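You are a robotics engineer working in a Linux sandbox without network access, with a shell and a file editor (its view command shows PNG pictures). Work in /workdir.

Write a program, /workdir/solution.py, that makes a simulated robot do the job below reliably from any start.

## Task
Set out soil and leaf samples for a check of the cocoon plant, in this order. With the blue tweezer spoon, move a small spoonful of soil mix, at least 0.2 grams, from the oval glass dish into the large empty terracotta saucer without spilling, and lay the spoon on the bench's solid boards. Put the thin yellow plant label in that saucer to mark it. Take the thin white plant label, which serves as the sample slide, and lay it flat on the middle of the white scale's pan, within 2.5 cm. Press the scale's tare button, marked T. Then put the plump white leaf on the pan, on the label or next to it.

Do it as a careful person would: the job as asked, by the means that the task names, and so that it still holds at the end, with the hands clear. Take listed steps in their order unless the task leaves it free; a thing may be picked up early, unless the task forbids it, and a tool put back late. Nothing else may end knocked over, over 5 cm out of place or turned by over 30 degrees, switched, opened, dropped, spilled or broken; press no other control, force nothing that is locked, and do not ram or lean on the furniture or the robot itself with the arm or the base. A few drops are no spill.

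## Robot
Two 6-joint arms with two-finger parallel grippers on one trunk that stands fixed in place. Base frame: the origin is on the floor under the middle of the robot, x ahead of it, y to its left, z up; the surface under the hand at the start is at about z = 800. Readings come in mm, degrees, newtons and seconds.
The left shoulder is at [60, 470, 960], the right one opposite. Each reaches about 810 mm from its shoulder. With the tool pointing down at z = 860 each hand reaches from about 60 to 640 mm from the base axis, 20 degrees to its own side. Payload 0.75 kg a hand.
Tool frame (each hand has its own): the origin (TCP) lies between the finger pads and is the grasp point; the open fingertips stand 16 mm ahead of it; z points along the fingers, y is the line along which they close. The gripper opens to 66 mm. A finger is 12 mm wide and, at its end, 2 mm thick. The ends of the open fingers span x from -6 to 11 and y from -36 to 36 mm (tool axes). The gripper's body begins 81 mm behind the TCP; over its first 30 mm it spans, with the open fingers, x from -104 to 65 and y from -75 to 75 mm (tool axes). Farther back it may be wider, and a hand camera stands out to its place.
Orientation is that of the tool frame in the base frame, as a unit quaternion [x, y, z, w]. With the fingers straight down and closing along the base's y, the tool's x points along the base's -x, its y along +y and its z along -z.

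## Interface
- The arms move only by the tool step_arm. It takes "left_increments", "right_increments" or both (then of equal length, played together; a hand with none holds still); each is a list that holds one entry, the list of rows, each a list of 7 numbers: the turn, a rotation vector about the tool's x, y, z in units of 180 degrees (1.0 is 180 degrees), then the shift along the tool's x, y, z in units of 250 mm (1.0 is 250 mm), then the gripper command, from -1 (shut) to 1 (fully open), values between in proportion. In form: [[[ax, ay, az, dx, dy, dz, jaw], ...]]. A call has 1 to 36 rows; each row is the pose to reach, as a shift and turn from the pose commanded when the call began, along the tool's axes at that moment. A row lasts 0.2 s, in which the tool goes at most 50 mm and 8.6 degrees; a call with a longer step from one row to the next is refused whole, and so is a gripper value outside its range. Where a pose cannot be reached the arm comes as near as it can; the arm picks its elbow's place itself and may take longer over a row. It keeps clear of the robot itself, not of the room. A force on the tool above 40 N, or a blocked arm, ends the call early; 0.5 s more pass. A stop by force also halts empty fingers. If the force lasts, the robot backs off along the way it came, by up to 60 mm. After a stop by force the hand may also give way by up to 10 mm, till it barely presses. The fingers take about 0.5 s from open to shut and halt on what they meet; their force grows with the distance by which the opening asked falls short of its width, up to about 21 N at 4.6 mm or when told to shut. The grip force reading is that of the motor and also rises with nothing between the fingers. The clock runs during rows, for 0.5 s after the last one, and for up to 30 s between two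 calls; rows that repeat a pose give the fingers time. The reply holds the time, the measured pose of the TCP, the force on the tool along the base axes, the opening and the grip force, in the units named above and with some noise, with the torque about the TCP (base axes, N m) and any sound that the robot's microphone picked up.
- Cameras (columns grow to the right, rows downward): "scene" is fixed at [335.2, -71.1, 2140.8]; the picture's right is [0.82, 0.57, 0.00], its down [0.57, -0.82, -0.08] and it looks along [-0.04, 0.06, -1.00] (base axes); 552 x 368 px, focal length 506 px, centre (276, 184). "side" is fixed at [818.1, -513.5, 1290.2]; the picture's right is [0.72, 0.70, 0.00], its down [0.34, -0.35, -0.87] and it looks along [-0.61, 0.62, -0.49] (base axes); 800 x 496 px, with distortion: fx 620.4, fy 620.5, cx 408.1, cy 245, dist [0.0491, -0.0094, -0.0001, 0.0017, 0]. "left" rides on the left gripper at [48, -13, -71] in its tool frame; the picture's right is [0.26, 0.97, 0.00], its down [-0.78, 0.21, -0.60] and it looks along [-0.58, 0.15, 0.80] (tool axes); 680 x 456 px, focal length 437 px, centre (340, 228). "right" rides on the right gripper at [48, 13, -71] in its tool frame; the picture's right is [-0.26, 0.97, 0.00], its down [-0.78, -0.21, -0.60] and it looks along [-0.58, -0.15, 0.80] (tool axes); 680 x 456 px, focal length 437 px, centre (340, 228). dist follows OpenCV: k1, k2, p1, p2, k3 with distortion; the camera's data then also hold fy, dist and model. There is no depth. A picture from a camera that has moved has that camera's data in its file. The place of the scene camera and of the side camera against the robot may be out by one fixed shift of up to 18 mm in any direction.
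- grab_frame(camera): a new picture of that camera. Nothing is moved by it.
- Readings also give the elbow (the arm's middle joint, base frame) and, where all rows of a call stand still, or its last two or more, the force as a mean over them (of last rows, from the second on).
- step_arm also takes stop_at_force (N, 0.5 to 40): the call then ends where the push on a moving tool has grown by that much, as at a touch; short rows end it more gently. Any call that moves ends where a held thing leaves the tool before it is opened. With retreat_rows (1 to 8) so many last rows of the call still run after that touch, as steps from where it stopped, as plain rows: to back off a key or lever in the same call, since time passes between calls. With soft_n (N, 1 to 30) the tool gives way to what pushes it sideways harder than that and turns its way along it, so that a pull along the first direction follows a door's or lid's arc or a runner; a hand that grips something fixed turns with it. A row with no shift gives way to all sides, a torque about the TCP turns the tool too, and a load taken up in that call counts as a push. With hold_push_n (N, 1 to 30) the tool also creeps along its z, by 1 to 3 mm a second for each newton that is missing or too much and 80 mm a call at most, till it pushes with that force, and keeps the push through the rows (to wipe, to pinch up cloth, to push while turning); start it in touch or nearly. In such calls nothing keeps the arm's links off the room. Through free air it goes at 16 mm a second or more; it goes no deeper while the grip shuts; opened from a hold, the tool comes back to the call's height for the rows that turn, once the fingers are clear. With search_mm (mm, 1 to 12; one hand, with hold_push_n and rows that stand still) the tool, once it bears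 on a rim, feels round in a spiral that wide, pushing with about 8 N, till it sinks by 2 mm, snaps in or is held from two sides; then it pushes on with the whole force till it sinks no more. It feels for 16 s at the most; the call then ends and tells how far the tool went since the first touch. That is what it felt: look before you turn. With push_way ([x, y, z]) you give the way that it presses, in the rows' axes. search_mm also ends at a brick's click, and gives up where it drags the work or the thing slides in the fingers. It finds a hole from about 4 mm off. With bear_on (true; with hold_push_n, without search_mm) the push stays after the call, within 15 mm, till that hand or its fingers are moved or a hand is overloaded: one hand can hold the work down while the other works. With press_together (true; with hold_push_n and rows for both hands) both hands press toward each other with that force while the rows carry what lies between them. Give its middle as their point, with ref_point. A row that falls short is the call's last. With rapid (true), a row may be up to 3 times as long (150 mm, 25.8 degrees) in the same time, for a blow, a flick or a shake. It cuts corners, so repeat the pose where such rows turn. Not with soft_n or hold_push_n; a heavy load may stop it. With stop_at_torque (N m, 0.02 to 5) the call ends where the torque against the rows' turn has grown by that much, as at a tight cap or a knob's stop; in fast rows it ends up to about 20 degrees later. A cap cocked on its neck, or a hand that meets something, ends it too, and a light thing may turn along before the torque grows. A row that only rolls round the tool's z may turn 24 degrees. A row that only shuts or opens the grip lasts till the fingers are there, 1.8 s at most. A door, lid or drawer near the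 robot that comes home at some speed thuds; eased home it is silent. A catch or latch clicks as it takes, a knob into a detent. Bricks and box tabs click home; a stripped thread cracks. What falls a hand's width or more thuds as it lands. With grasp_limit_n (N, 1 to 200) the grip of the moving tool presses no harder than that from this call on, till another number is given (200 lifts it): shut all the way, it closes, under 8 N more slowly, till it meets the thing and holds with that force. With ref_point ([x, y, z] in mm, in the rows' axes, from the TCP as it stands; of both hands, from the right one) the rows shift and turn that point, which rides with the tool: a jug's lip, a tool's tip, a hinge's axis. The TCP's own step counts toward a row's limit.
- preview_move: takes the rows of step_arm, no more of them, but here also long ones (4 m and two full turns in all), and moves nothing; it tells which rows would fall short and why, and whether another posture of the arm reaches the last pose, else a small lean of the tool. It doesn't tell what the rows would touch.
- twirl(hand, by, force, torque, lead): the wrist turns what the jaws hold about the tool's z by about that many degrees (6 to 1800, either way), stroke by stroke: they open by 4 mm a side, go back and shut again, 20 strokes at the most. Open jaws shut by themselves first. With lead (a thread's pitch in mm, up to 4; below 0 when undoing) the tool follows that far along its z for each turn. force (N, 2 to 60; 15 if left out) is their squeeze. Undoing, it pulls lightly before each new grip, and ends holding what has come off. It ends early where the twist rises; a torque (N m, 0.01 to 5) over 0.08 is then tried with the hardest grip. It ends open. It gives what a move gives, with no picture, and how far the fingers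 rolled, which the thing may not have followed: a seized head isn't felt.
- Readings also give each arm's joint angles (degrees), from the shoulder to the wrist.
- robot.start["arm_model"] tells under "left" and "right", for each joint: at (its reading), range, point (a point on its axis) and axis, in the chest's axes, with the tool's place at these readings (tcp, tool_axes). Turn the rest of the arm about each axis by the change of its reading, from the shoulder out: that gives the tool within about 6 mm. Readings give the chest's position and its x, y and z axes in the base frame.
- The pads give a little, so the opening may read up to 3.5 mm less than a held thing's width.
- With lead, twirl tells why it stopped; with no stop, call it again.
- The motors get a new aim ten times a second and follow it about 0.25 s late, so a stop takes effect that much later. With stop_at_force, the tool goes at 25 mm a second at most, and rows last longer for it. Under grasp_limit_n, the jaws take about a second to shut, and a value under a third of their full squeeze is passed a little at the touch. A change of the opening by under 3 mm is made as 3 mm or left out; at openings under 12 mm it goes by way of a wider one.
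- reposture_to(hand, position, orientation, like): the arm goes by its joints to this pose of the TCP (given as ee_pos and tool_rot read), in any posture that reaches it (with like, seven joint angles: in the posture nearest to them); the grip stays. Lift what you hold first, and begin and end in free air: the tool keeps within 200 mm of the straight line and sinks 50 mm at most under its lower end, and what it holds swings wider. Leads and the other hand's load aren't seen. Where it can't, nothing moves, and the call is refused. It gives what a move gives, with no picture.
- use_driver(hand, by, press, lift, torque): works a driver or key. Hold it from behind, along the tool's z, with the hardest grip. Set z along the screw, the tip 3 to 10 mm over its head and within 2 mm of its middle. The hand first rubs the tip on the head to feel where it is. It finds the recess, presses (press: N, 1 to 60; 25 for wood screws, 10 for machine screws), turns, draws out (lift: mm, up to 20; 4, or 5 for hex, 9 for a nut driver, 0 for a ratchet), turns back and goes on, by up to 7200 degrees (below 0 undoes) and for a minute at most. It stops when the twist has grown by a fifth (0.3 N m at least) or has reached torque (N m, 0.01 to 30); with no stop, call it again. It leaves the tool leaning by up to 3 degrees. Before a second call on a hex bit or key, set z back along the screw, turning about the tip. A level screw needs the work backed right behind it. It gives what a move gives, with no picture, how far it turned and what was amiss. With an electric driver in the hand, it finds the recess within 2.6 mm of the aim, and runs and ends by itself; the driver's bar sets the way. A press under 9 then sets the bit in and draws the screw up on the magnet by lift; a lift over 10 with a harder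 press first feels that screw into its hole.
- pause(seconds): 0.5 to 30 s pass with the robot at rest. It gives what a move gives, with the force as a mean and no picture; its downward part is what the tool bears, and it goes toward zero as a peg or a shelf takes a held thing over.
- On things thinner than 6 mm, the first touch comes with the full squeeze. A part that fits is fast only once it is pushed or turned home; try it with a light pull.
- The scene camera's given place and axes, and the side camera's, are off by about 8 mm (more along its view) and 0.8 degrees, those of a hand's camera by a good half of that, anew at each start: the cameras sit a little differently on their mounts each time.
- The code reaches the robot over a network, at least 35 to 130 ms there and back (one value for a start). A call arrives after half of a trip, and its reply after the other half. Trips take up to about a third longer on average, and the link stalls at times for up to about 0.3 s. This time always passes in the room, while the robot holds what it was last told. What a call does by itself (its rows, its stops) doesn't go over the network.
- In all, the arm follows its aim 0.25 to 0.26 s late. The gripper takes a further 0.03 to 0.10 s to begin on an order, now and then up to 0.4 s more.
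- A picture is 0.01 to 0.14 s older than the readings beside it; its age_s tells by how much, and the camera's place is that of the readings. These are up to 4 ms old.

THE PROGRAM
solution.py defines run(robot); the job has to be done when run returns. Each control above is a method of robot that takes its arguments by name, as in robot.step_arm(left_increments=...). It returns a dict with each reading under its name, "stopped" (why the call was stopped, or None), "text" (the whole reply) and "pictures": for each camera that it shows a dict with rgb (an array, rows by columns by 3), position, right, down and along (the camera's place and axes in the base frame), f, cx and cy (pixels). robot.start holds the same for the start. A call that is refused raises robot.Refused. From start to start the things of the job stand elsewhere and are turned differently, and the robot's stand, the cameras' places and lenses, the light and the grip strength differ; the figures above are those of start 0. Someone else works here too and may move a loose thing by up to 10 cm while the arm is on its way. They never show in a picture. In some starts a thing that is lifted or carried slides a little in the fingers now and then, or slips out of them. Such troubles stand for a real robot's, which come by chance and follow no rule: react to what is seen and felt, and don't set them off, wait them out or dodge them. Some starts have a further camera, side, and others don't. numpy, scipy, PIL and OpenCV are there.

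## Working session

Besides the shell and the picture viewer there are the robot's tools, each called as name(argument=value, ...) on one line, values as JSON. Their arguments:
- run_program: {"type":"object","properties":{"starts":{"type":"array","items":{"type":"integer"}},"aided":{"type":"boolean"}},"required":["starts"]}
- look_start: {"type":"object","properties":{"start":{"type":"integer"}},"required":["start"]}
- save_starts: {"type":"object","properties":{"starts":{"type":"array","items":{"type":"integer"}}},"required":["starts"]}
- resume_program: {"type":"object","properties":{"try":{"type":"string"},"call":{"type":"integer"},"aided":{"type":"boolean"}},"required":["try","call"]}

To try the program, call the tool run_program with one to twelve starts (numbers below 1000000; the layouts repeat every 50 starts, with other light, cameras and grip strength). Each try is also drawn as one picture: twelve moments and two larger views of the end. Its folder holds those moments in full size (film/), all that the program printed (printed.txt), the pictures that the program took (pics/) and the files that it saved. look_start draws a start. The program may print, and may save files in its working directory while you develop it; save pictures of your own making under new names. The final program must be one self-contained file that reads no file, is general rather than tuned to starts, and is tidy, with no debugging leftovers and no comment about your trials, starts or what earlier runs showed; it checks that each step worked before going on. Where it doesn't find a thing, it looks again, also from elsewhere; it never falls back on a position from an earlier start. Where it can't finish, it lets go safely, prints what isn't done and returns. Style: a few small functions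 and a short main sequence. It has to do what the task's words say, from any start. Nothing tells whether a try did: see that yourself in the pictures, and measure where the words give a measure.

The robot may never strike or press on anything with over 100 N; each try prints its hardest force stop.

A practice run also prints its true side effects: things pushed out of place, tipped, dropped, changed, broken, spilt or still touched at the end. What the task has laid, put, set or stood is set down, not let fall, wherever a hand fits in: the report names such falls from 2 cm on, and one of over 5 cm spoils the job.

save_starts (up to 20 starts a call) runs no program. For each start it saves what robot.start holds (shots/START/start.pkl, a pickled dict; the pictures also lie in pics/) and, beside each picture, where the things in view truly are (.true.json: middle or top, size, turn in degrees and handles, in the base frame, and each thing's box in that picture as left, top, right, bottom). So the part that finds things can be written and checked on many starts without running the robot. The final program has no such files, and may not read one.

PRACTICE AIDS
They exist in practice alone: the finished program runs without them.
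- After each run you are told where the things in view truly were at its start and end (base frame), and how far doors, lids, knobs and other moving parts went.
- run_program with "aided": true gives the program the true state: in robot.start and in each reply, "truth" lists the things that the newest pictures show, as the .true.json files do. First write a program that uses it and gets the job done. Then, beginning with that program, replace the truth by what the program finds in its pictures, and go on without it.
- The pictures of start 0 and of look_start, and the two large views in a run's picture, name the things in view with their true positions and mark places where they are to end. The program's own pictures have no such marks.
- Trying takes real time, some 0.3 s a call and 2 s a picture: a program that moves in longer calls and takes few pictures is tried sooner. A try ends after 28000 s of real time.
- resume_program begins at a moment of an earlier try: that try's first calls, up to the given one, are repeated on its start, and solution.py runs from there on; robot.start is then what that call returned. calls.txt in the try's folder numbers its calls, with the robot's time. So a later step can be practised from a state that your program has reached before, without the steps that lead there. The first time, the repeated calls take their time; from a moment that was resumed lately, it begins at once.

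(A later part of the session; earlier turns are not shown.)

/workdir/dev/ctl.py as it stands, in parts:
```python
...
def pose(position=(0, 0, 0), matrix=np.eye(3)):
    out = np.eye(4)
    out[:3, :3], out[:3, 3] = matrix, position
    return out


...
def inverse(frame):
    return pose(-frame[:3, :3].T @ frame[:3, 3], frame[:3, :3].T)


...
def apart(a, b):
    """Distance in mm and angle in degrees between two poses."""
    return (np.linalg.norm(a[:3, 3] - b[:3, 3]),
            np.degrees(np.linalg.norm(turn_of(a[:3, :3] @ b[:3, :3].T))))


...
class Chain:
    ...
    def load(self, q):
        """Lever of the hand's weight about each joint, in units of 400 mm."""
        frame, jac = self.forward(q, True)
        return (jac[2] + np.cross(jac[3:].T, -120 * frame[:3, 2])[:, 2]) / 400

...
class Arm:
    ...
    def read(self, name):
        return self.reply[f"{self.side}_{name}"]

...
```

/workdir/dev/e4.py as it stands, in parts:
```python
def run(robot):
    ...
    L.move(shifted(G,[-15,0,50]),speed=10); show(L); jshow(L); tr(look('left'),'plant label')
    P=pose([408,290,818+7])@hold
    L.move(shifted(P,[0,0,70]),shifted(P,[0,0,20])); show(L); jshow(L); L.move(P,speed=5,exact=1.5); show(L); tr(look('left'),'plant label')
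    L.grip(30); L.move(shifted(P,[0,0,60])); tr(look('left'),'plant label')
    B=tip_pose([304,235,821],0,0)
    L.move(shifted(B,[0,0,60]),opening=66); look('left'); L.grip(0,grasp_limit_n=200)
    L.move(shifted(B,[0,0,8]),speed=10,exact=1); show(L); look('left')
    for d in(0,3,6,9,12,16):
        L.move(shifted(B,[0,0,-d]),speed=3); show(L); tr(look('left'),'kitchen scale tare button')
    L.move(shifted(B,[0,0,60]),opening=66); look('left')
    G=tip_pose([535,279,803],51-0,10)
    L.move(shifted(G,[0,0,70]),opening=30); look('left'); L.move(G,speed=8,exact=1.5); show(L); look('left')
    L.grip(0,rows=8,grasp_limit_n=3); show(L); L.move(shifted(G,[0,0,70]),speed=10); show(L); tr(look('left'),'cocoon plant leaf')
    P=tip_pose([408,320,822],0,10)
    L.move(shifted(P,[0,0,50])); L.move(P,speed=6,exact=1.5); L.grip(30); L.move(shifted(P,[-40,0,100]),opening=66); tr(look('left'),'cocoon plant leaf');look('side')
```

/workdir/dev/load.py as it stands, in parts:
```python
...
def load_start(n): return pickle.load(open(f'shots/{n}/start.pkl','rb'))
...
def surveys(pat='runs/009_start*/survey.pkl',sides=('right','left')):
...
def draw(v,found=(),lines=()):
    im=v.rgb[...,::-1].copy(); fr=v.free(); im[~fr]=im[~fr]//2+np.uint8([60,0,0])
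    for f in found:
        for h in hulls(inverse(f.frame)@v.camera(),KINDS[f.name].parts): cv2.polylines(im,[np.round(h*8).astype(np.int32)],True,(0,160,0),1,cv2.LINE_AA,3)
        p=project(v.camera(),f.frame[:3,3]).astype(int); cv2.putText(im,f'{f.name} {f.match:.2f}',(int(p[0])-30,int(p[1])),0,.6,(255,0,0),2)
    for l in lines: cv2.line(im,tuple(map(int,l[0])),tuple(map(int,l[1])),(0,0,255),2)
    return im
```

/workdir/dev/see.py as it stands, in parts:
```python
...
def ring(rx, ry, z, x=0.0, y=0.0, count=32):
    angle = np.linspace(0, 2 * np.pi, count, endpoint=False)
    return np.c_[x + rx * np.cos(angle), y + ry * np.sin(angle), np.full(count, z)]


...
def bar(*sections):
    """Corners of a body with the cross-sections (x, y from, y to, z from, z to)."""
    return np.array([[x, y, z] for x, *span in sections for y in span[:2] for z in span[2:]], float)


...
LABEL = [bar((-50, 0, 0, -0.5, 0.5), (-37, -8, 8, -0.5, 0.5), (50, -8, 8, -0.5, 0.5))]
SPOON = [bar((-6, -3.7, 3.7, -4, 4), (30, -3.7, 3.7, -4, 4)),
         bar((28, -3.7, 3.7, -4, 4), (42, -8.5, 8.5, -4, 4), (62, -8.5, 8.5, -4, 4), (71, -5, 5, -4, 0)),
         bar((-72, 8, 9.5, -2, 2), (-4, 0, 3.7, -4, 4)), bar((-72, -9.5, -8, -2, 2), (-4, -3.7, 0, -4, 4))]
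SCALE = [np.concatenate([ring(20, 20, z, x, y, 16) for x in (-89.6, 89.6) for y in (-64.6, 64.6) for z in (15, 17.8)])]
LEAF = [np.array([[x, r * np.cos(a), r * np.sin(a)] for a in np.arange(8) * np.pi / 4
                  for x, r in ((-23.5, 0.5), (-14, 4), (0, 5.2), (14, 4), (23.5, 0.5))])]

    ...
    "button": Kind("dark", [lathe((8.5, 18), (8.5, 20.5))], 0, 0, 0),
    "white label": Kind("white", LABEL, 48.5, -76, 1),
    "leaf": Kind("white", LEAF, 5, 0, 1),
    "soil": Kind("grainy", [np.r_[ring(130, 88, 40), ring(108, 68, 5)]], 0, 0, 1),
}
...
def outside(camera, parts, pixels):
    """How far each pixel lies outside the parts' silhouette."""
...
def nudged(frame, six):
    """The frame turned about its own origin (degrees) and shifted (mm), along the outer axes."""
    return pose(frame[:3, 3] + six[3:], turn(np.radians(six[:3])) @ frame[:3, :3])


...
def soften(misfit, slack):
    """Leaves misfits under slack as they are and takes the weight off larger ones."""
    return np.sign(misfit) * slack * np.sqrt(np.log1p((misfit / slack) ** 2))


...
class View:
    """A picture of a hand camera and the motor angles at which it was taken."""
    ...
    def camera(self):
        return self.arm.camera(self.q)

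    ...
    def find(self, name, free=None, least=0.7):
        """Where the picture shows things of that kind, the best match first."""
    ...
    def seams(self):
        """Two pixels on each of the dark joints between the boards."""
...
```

View /workdir/view/a.png

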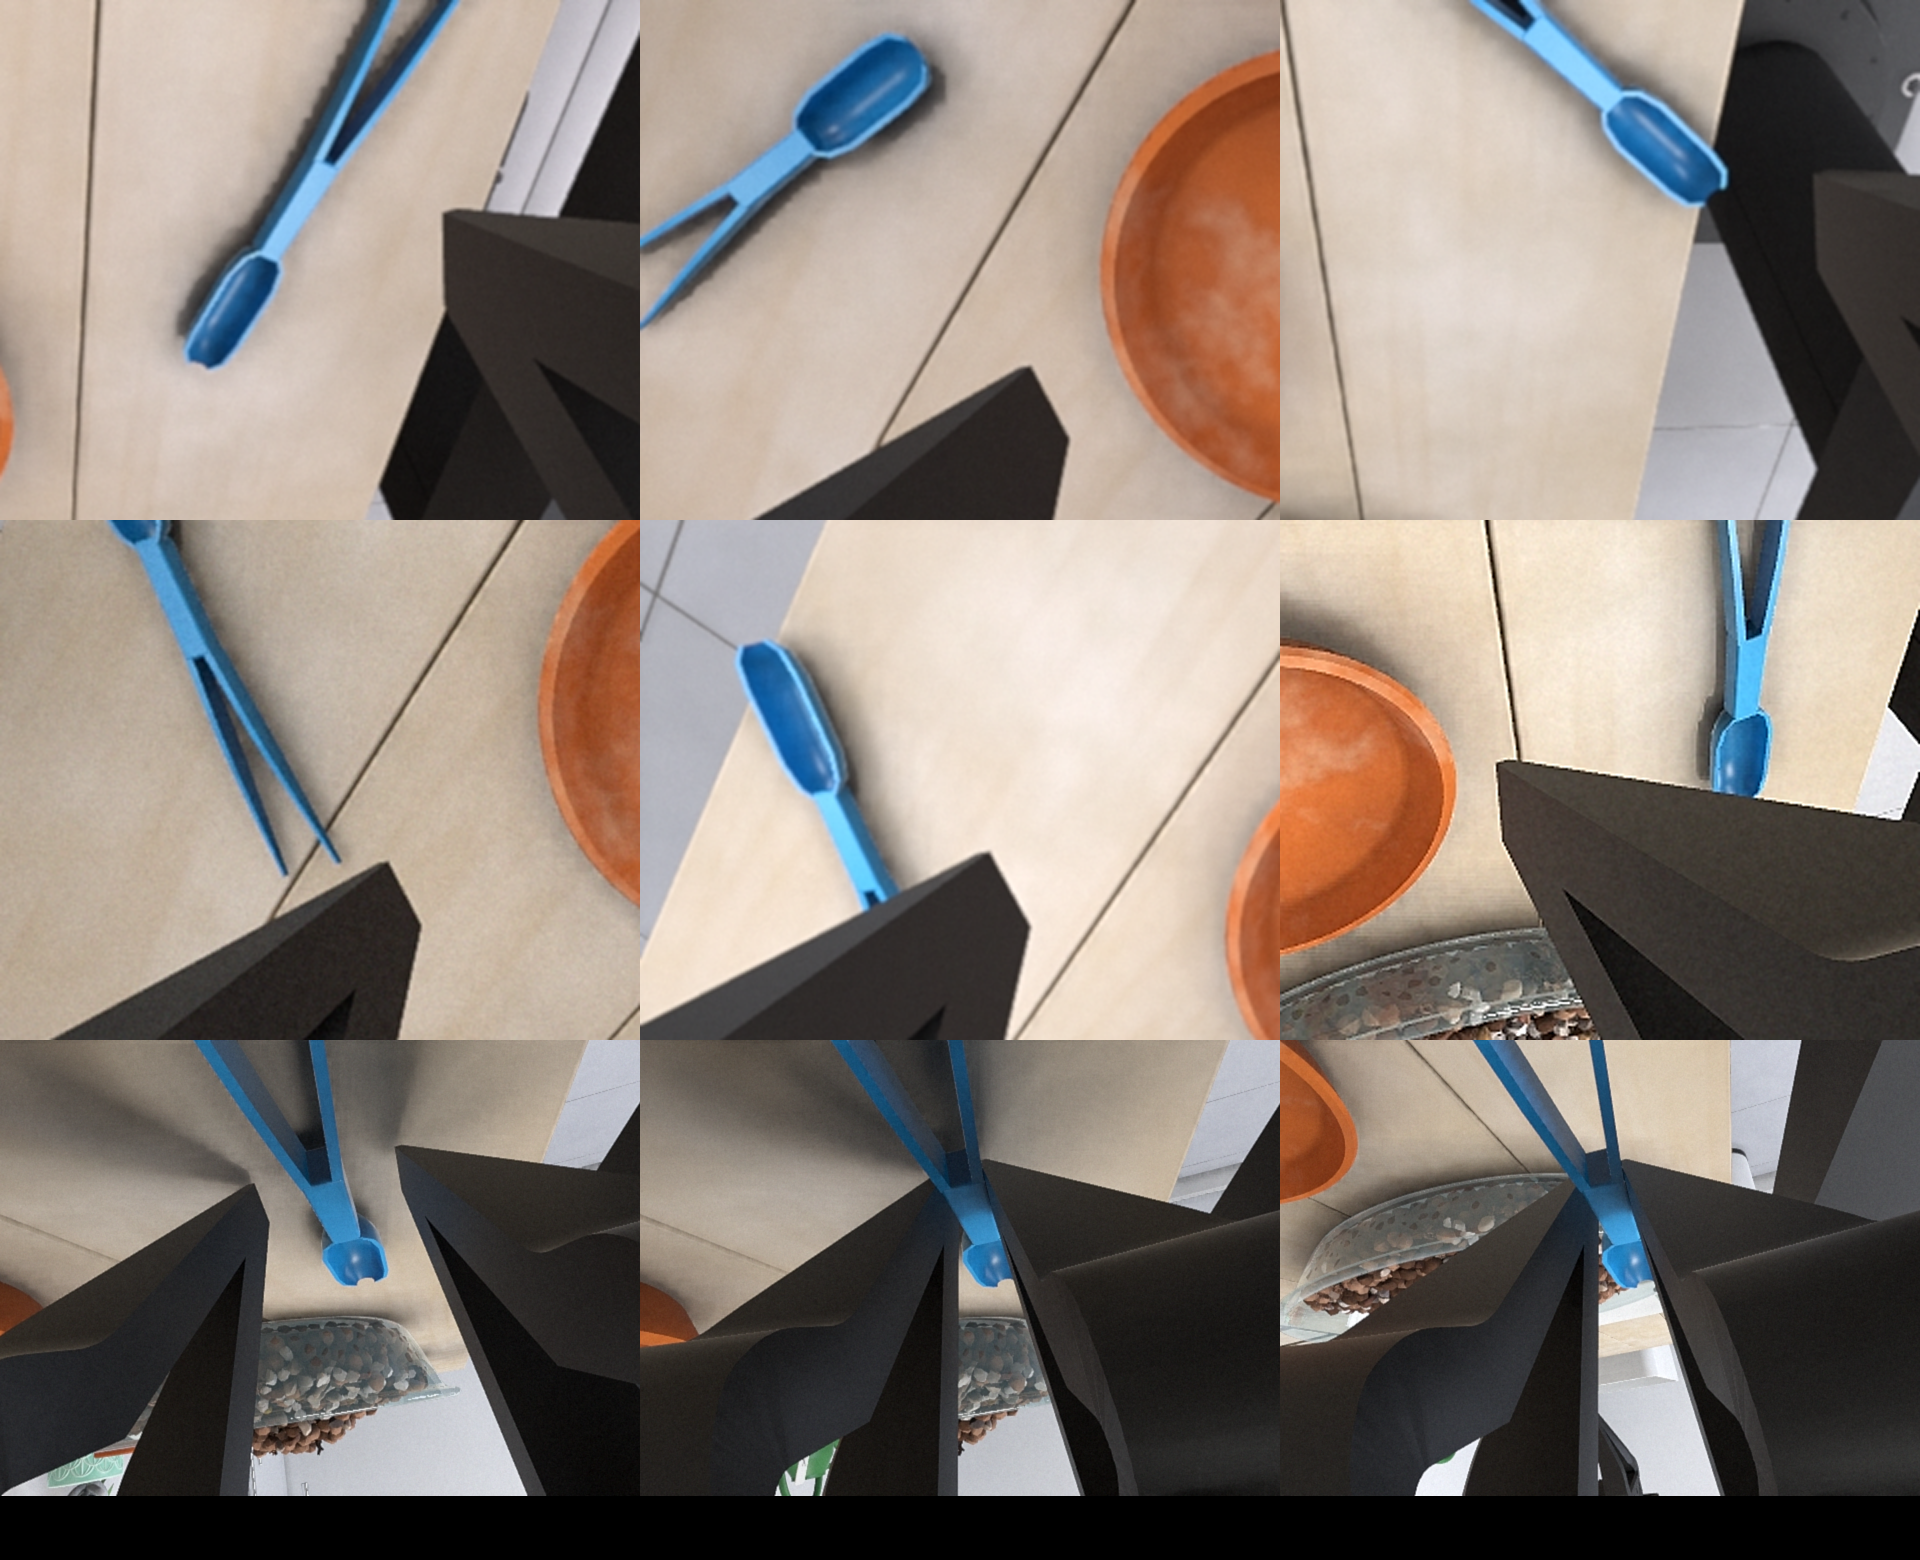

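```bash
cd /workdir && cat > /tmp/t.py <<'E'
for f in('ctl','see','load'): exec(open(f'dev/{f}.py').read())
cal={**pickle.load(open('/tmp/cal_right.pkl','rb')),**pickle.load(open('/tmp/cal_left.pkl','rb'))}
def spoon(p):
    wn,z0,z1,xb,x1,x2,wb,wf,zt,zb,zf,wl,xm,ym0,ym1,zm0,zm1,xt,yt0,yt1,zt0,zt1,yr=p
    prong=bar((xt,yt0,yt1,zt0,zt1),(xm,ym0,ym1,zm0,zm1),(-4,yr,wn,z0,z1))
    bowl=np.r_[bar((xb,-wn,wn,z0,zt),(x1,-wb,wb,zt-3,zt),(x2,-wb,wb,zt-3,zt),(71,-wf,wf,zf,zt)),bar((x1,-wl,wl,zb,zb),(x2,-wl,wl,zb,zb))]
    return [bar((-4,-wn,wn,z0,z1),(xb,-wn,wn,z0,z1)),bowl,prong,prong*[1,-1,1]]
p0=np.array([3.9,-4,4,28,35,62,8.7,4.5,5,-5,0,4,-40,5,8,-4,3,-74,9,10.5,-2,1,1.5])
KINDS['spoon']=KINDS['spoon']._replace(parts=spoon(p0))
D=[];soil=[]
for n,A,V,T in surveys():
    A.errors,A.mount,A.wood=cal[n,A.side]
    x=np.array([hit(v.camera(),l)[:,0].mean() for v in V[:2] for l in v.seams()])-T['kitchen scale',0]['centre'][0]-70; dx=np.median((x+60)%120-60)
    for v in V:
        for f in v.find('soil',least=.8)[:1]:
            if np.linalg.norm(f.frame[:2,3]-T['oval glass dish',0]['centre'][:2])<40: soil.append((n,inverse(pose([*(np.array(T['oval glass dish',0]['centre'][:2])+[dx,0]),800]))@v.camera(),f.edge))
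    if A.side=='right':
        F=[f for v in V for f in v.find('spoon',least=.7)[:1]]; F=[f for f in F if apart(f.frame,F[0].frame)[1]<20]; D.append(F)
def res(x):
    P=spoon(x[:23]); o=[(x[:23]-p0)/2]
    for F,y in zip(D,x[23:].reshape(-1,3)):
        fr=inverse(nudged(F[0].frame,np.r_[0,0,y,0]))
        o+=[soften(outside(fr@f.view.camera(),P,f.edge),1.) for f in F]
    return np.concatenate(o)
r=least_squares(res,np.r_[p0,np.zeros(3*len(D))]+1e-3,method='lm',max_nfev=800); print(r.x[:23].round(1).tolist(),np.median(np.abs(r.fun)))
f=lambda p:np.concatenate([soften(outside(c,[np.r_[ring(p[0],p[1],p[2]),ring(p[3],p[4],5)]],e),4) for n,c,e in soil])
r=least_squares(f,[130,88,40,108,68]); print(r.x,np.median(np.abs(r.fun)),len(soil))
E
python3 /tmp/t.py
```

```text
[4.1, -0.1, 6.3, 26.3, 36.0, 63.8, 8.5, 4.9, 6.3, -3.6, 3.6, 3.1, -35.4, 5.4, 7.2, -2.3, 4.9, -73.8, 9.8, 10.3, -2.8, -1.8, 1.5] 0.31778582187787885
[138.3  96.3  37.4  98.8  35.3] 3.4095502784446197 47
```

```bash
cd /workdir
cat > /tmp/t.py <<'E'
for f in('ctl','see','load'): exec(open(f'dev/{f}.py').read())
np.set_printoptions(precision=2)
R=[]
for i,f in enumerate(sorted(glob.glob('runs/009_start*/survey.pkl'))):
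    st,L,G=pickle.load(open(f,'rb'))
    for side,qc,qm,qa,d,load,n,t in G: R.append(np.r_[i*2+(side=='left'),np.degrees(qm-qc),d,load,np.degrees(qm-qa)])
R=np.array(R); print(st['arm_model']['right']['range'],st['arm_model']['right']['point'],st['arm_model']['right']['tcp'])
for j in range(6):
    for s in(1,-1):
        k=R[:,7+j]==s; l=-R[k,14]; y=R[k,1+j]; X=np.c_[np.ones(k.sum()),l-1]; x=least_squares(lambda x:X@x-y,[0,0],loss='soft_l1',f_scale=.1).x; e=y-X@x
        m=np.array([np.median(e[R[k,0]==a]) for a in range(20)])
        print(j,s,k.sum(),x,'sd %.2f'%e.std(),'between arms %.2f'%m.std(),'within %.2f'%np.median(np.abs(e-m[R[k,0].astype(int)])),'miss now %.2f +- %.2f'%(R[k,19+j].mean(),R[k,19+j].std()))
print(np.percentile(-R[:,14],[0,50,100]))
rows=[]
for n in range(50):
    s=load_start(n); T={}
    for f in glob.glob(f'shots/{n}/*.true.json')+glob.glob(f'shots/{n}/pics/*.true.json'):
        import json; j=json.load(open(f)); j=j if isinstance(j,list) else j.get('things',j)
        for t in j:
            if 'centre' in t: T[t['name']+('L' if t['name'] in('plant label','little terracotta pot') and t['centre'][1]>50 else '')]=t
    rows.append(T)
pickle.dump(rows,open('dev/layouts.pkl','wb'))
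print([ (n,[k for k in('tweezer spoon','pot saucer','cocoon plant leaf','oval glass dish','kitchen scale') if k not in T]) for n,T in enumerate(rows) if any(k not in T for k in('tweezer spoon','pot saucer','cocoon plant leaf','oval glass dish','kitchen scale'))])
allk={}
for T in rows:
    o=np.array(T['kitchen scale']['centre'])-[390,290,809]
    for k,t in T.items(): allk.setdefault(k,[]).append(np.r_[np.array(t['centre'])-o,t.get('size',[0,0,0]),t.get('foot_top_z',[0,0])[1]])
for k,v in allk.items(): print(k,len(v),np.median(v,0).astype(int),np.ptp(v,axis=0)[:2])
E
python3 /tmp/t.py
```

```text
[[-175.0, 175.0], [-104.0, 70.0], [0.0, 0.0], [2.0, 178.0], [-175.0, 175.0], [-105.0, 126.0], [-175.0, 175.0]] [[60.0, -470.0, -48.0], [60.0, -470.0, 0.0], [60.0, -470.0, 0.0], [156.9, -343.1, 260.9], [278.2, -184.2, 263.8], [338.9, -104.7, 265.3], [338.0, -105.6, 160.5]] [337.2, -106.4, 65.5]
0 1 130 [-0.16  0.11] sd 0.11 between arms 0.05 within 0.06 miss now -0.01 +- 0.11
0 -1 100 [ 0.19 -0.16] sd 0.15 between arms 0.06 within 0.05 miss now 0.09 +- 0.15
1 1 133 [0.13 0.94] sd 0.15 between arms 0.07 within 0.07 miss now 0.64 +- 0.17
1 -1 97 [2.18 2.2 ] sd 0.17 between arms 0.09 within 0.08 miss now 0.68 +- 0.18
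2 1 114 [-0.15 -0.1 ] sd 0.19 between arms 0.11 within 0.09 miss now 0.33 +- 0.19
2 -1 116 [ 0.86 -0.17] sd 0.24 between arms 0.11 within 0.10 miss now 0.41 +- 0.24
3 1 70 [-0.24 -0.1 ] sd 0.13 between arms 0.08 within 0.05 miss now -0.08 +- 0.13
3 -1 160 [0.17 0.28] sd 0.14 between arms 0.05 within 0.07 miss now -0.00 +- 0.15
4 1 127 [-0.29 -0.16] sd 0.19 between arms 0.08 within 0.10 miss now -0.01 +- 0.19
4 -1 103 [ 0.28 -0.18] sd 0.22 between arms 0.10 within 0.10 miss now 0.02 +- 0.23
5 1 130 [-0.18 -0.24] sd 0.19 between arms 0.08 within 0.11 miss now 0.01 +- 0.19
5 -1 100 [ 0.11 -0.46] sd 0.19 between arms 0.11 within 0.10 miss now 0.04 +- 0.20
[0.64 0.92 1.12]
[]
tweezer spoon 50 [ 286 -196  805  145   19   11  811] [ 89. 162.]
oval glass dish 50 [410  45 826 319 224  52 852] [120.  30.]
pot saucer 50 [ 430 -160  810  136  133   20  820] [ 44. 111.]
plant label 50 [ 570 -130  861  100   16    1  862] [0. 0.]
plant labelL 50 [576 220 848 100  16   1 897] [0. 0.]
kitchen scale tare button 50 [304 235 819   0   0   0   0] [0. 0.]
cocoon plant leaf 50 [539 300 805  47  10  12 813] [219. 192.]
sprung prong of the tweezer spoon 49 [ 290 -224  805    0    0    0    0] [ 82. 173.]
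kitchen scale 50 [390 290 809 170 220  18 818] [0. 0.]
little terracotta pot 50 [ 570 -130  830   83   81   61  861] [0. 0.]
shrivelled leaf 49 [ 543 -232  803   41   14    8  810] [0. 0.]
tool drawer 23 [416   0 705   0   0   0   0] [0. 0.]
little terracotta potL 47 [620 220 830  83  81  61 861] [0. 0.]
cream glazed pot 20 [ 575 -385  858  121  119  117  917] [0. 0.]
fertiliser saucer 22 [625 390 809 116 113  18 818] [0. 0.]
lid 3 [600 555 894  51  51  15 901] [0. 0.]
large terracotta pot 1 [ 758 -261  849  128  125   98  898] [0. 0.]
```

```bash
cd /workdir && python3 - <<'E'
s=open('/workdir/dev/see.py').read()
a=s.index("SPOON = ["); b=s.index("SCALE = [")
s=s[:a]+'''PRONG = bar((-73.8, 9.6, 10.4, -3, -1.6), (-35.4, 5.4, 7.2, -2.3, 4.9), (-4, 1.5, 4.1, -0.1, 6.3))
BOWL = bar((26.3, -4.1, 4.1, 0, 6.3), (36, -8.5, 8.5, 3.3, 6.3), (64, -8.5, 8.5, 3.3, 6.3), (71, -4.9, 4.9, 3.6, 6.3),
           (36, -3.1, 3.1, -3.6, -3.6), (64, -3.1, 3.1, -3.6, -3.6))
SPOON = [BOWL, bar((-4, -4.1, 4.1, -0.1, 6.3), (26.3, -4.1, 4.1, -0.1, 6.3)), PRONG, PRONG * [1, -1, 1]]
'''+s[b:]
s=s.replace('[np.r_[ring(130, 88, 40), ring(108, 68, 5)]], 0,','[ring(138, 96, 0)], 37,')
s=s.replace("((-23.5, 0.5), (-14, 4), (0, 5.2), (14, 4), (23.5, 0.5))","((-23, 0.8), (-14, 4.6), (0, 5.8), (14, 4.6), (23, 0.8))")
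open('/workdir/dev/see.py','w').write(s)
E
cat > /tmp/t.py <<'E'
for f in('ctl','see','load'): exec(open(f'dev/{f}.py').read())
cal={**pickle.load(open('/tmp/cal_right.pkl','rb')),**pickle.load(open('/tmp/cal_left.pkl','rb'))}
for name,tn in(('white label',('plant label',True)),('pot',('little terracotta pot',True)),('leaf',('cocoon plant leaf',0))):
  for n,A,V,T in surveys(sides=('left',)):
    A.errors,A.mount,A.wood=cal[n,'left']; t=T[tn]
    B=np.mean([f.frame[:2,3] for v in V for f in v.find('button',least=.9)] or [T['kitchen scale tare button',0]['centre'][:2]],0)-T['kitchen scale tare button',0]['centre'][:2]
    row=[];false=[]
    for v in V:
        F=v.find(name,least=.6); G=[f for f in F if np.linalg.norm(f.frame[:2,3]-B-t['centre'][:2])<15]
        false+=[(int(100*f.match),*f.frame[:2,3].astype(int).tolist()) for f in F if f.match>.8 and not any(f is g for g in G)]
        row.append('%2d(%4.1f %4.1f)'%(100*G[0].match,*(G[0].frame[:2,3]-B-t['centre'][:2])) if G else ' '*13)
    print(name[:5],n.rjust(3),'|'.join(row[k] for k in(0,2,3,4,6,7,8,9)),false)
E
python3 /tmp/t.py
```

```text
white   0 92( 0.6  0.1)|96( 1.5  0.6)|93( 1.1 -0.6)|             |95(-0.1 -0.2)|95(-0.3  0.3)|95( 2.3 -0.0)|63( 0.8 -0.1) []
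white 113 84( 0.0  0.3)|             |88( 2.4  0.3)|88( 2.5 -2.2)|90( 1.9 -1.2)|95(12.8 -2.2)|94( 2.7  1.0)|              []
white 125 91( 1.1  0.8)|             |93( 3.6 -0.1)|             |92( 1.2  0.1)|             |94( 3.3  1.1)|              []
white 130 92( 0.4  0.7)|             |87( 0.5  0.7)|93( 2.9 -4.3)|89(-0.3  0.2)|74(-0.1  1.3)|94( 1.4  0.7)|              [(84, 433, 322)]
white  16              |             |             |             |82( 6.6 -5.8)|             |             |              [(84, 783, 95)]
white 245 97(-2.3  0.4)|             |89( 0.6  0.1)|88( 0.4 -3.7)|95(-1.9  0.1)|             |             |              []
white 321 90( 1.1  0.2)|95( 2.7 -0.6)|90( 3.4 -1.0)|             |91( 2.2 -1.3)|96( 1.4 -0.5)|             |              []
white   6 93( 0.4  0.1)|             |85( 2.3 -0.5)|92( 2.6 -4.1)|95(-0.3 -0.2)|             |             |              []
white   8              |             |86( 5.7 -2.8)|91( 2.7 -4.0)|94( 0.9 -0.7)|             |             |              []
white   9 95( 0.4  0.7)|             |94( 1.2 -0.2)|91( 2.5 -2.7)|95( 0.2 -0.1)|97( 1.2  0.8)|96( 1.3  1.0)|              []
pot   0 76( 0.4  0.0)|             |69( 1.1 -0.9)|             |78( 0.0  0.3)|             |69( 1.6 -0.5)|              [(83, 570, -131)]
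pot 113 75(-0.6  1.2)|             |69(-0.3  0.8)|86( 0.8  3.4)|80( 0.6  0.4)|             |67(-0.4  1.1)|              [(81, 565, -179), (83, 585, 334)]
pot 125 75( 1.0  0.9)|             |70( 1.4 -0.1)|             |76( 1.4  0.7)|             |70( 2.1  1.0)|              [(85, 628, -129)]
pot 130 77( 0.8  0.8)|             |68( 0.3  0.2)|             |78( 0.7  0.3)|             |68( 0.6  1.1)|              [(81, 567, -134)]
pot  16 81( 0.2 -0.6)|             |71( 1.1 -1.7)|86( 1.9 -0.8)|72( 1.5 -1.9)|             |81( 0.4  0.3)|              [(81, 662, 276), (83, 625, -228)]
pot 245 76(-2.0  1.0)|             |72(-2.4  0.9)|91(-1.9  0.6)|82(-1.7  0.9)|             |             |              [(82, 568, -228), (80, 420, -207), (85, 570, -237), (83, 588, 286), (80, 584, 278)]
pot 321 73( 1.2  0.1)|             |68( 1.2 -1.0)|             |79( 1.4 -0.8)|             |69( 2.8 -0.7)|              [(84, 625, -182)]
pot   6 76( 0.4  0.2)|             |72(-0.0  0.3)|92( 1.2  0.4)|72( 0.0  0.1)|             |85( 0.7 -1.0)|              [(85, 568, -235), (81, 590, 281)]
pot   8              |             |72( 1.3 -1.0)|92( 1.1 -0.5)|83( 1.1  0.0)|             |             |              [(84, 576, -231), (88, 584, -253), (84, 596, 284), (82, 591, 277)]
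pot   9 75( 0.3  0.9)|             |69( 0.1 -0.2)|89( 1.0  0.8)|81( 0.5  0.1)|             |67( 0.5  0.8)|              [(82, 571, -180), (81, 593, 338)]
leaf   0 85( 1.0  1.1)|             |88( 1.4  1.0)|93( 1.8  0.8)|86( 0.9  1.3)|86( 0.2  1.3)|88( 1.4  1.3)|86( 1.2  1.5) [(80, 495, -135)]
leaf 113 83( 0.2  1.1)|             |85(-0.5  0.5)|             |80(-1.9 -1.5)|88(-2.5 -0.6)|85(-0.3  1.2)|82( 0.9  0.9) [(93, 457, -150), (81, 579, 149)]
leaf 125 80(-0.0  2.4)|             |80( 1.5  0.5)|             |81( 2.0 -0.7)|83( 0.8  0.3)|78( 2.0  1.6)|80( 1.9 -1.2) [(91, 644, 225)]
leaf 130 87( 0.3  2.2)|             |80( 2.6  0.9)|             |85( 1.3 -0.2)|81(-1.1  1.7)|             |              [(90, 580, 220)]
leaf  16 83( 0.2 -0.7)|             |85( 1.4 -1.5)|             |79( 0.1 -1.8)|             |81( 1.2  1.1)|              [(92, 627, 118)]
leaf 245 92(-1.6  2.0)|             |91(-1.2  2.7)|92(-1.0  1.4)|94(-1.7  2.7)|             |93(-0.8  2.9)|94(-2.9  3.4) [(84, 580, 114)]
leaf 321 82( 2.3 -0.4)|             |             |             |87( 0.6 -0.6)|84( 1.8 -0.7)|             |              []
leaf   6 86( 0.6  0.6)|88( 0.6  0.5)|91( 0.3  1.6)|93( 1.1  0.3)|91( 0.1  1.2)|73( 0.9  1.3)|89( 0.5  0.4)|88( 0.6  0.6) [(82, 203, -57), (85, 639, 503), (81, 778, 383)]
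leaf   8 90( 1.7 -0.6)|             |82( 0.3 -2.9)|86( 0.2 -2.2)|83( 0.1  0.6)|             |80( 0.9  1.5)|91( 0.7 -1.1) [(92, 220, 451), (82, 219, 265)]
leaf   9 87(-1.0  1.7)|88(-2.2  2.4)|88(-0.9  1.1)|91(-0.4 -1.1)|82(-1.7  1.1)|90(-0.2  1.9)|90(-1.1  2.3)|88(-1.0  2.0) [(84, 561, 16), (80, 214, 277)]
```

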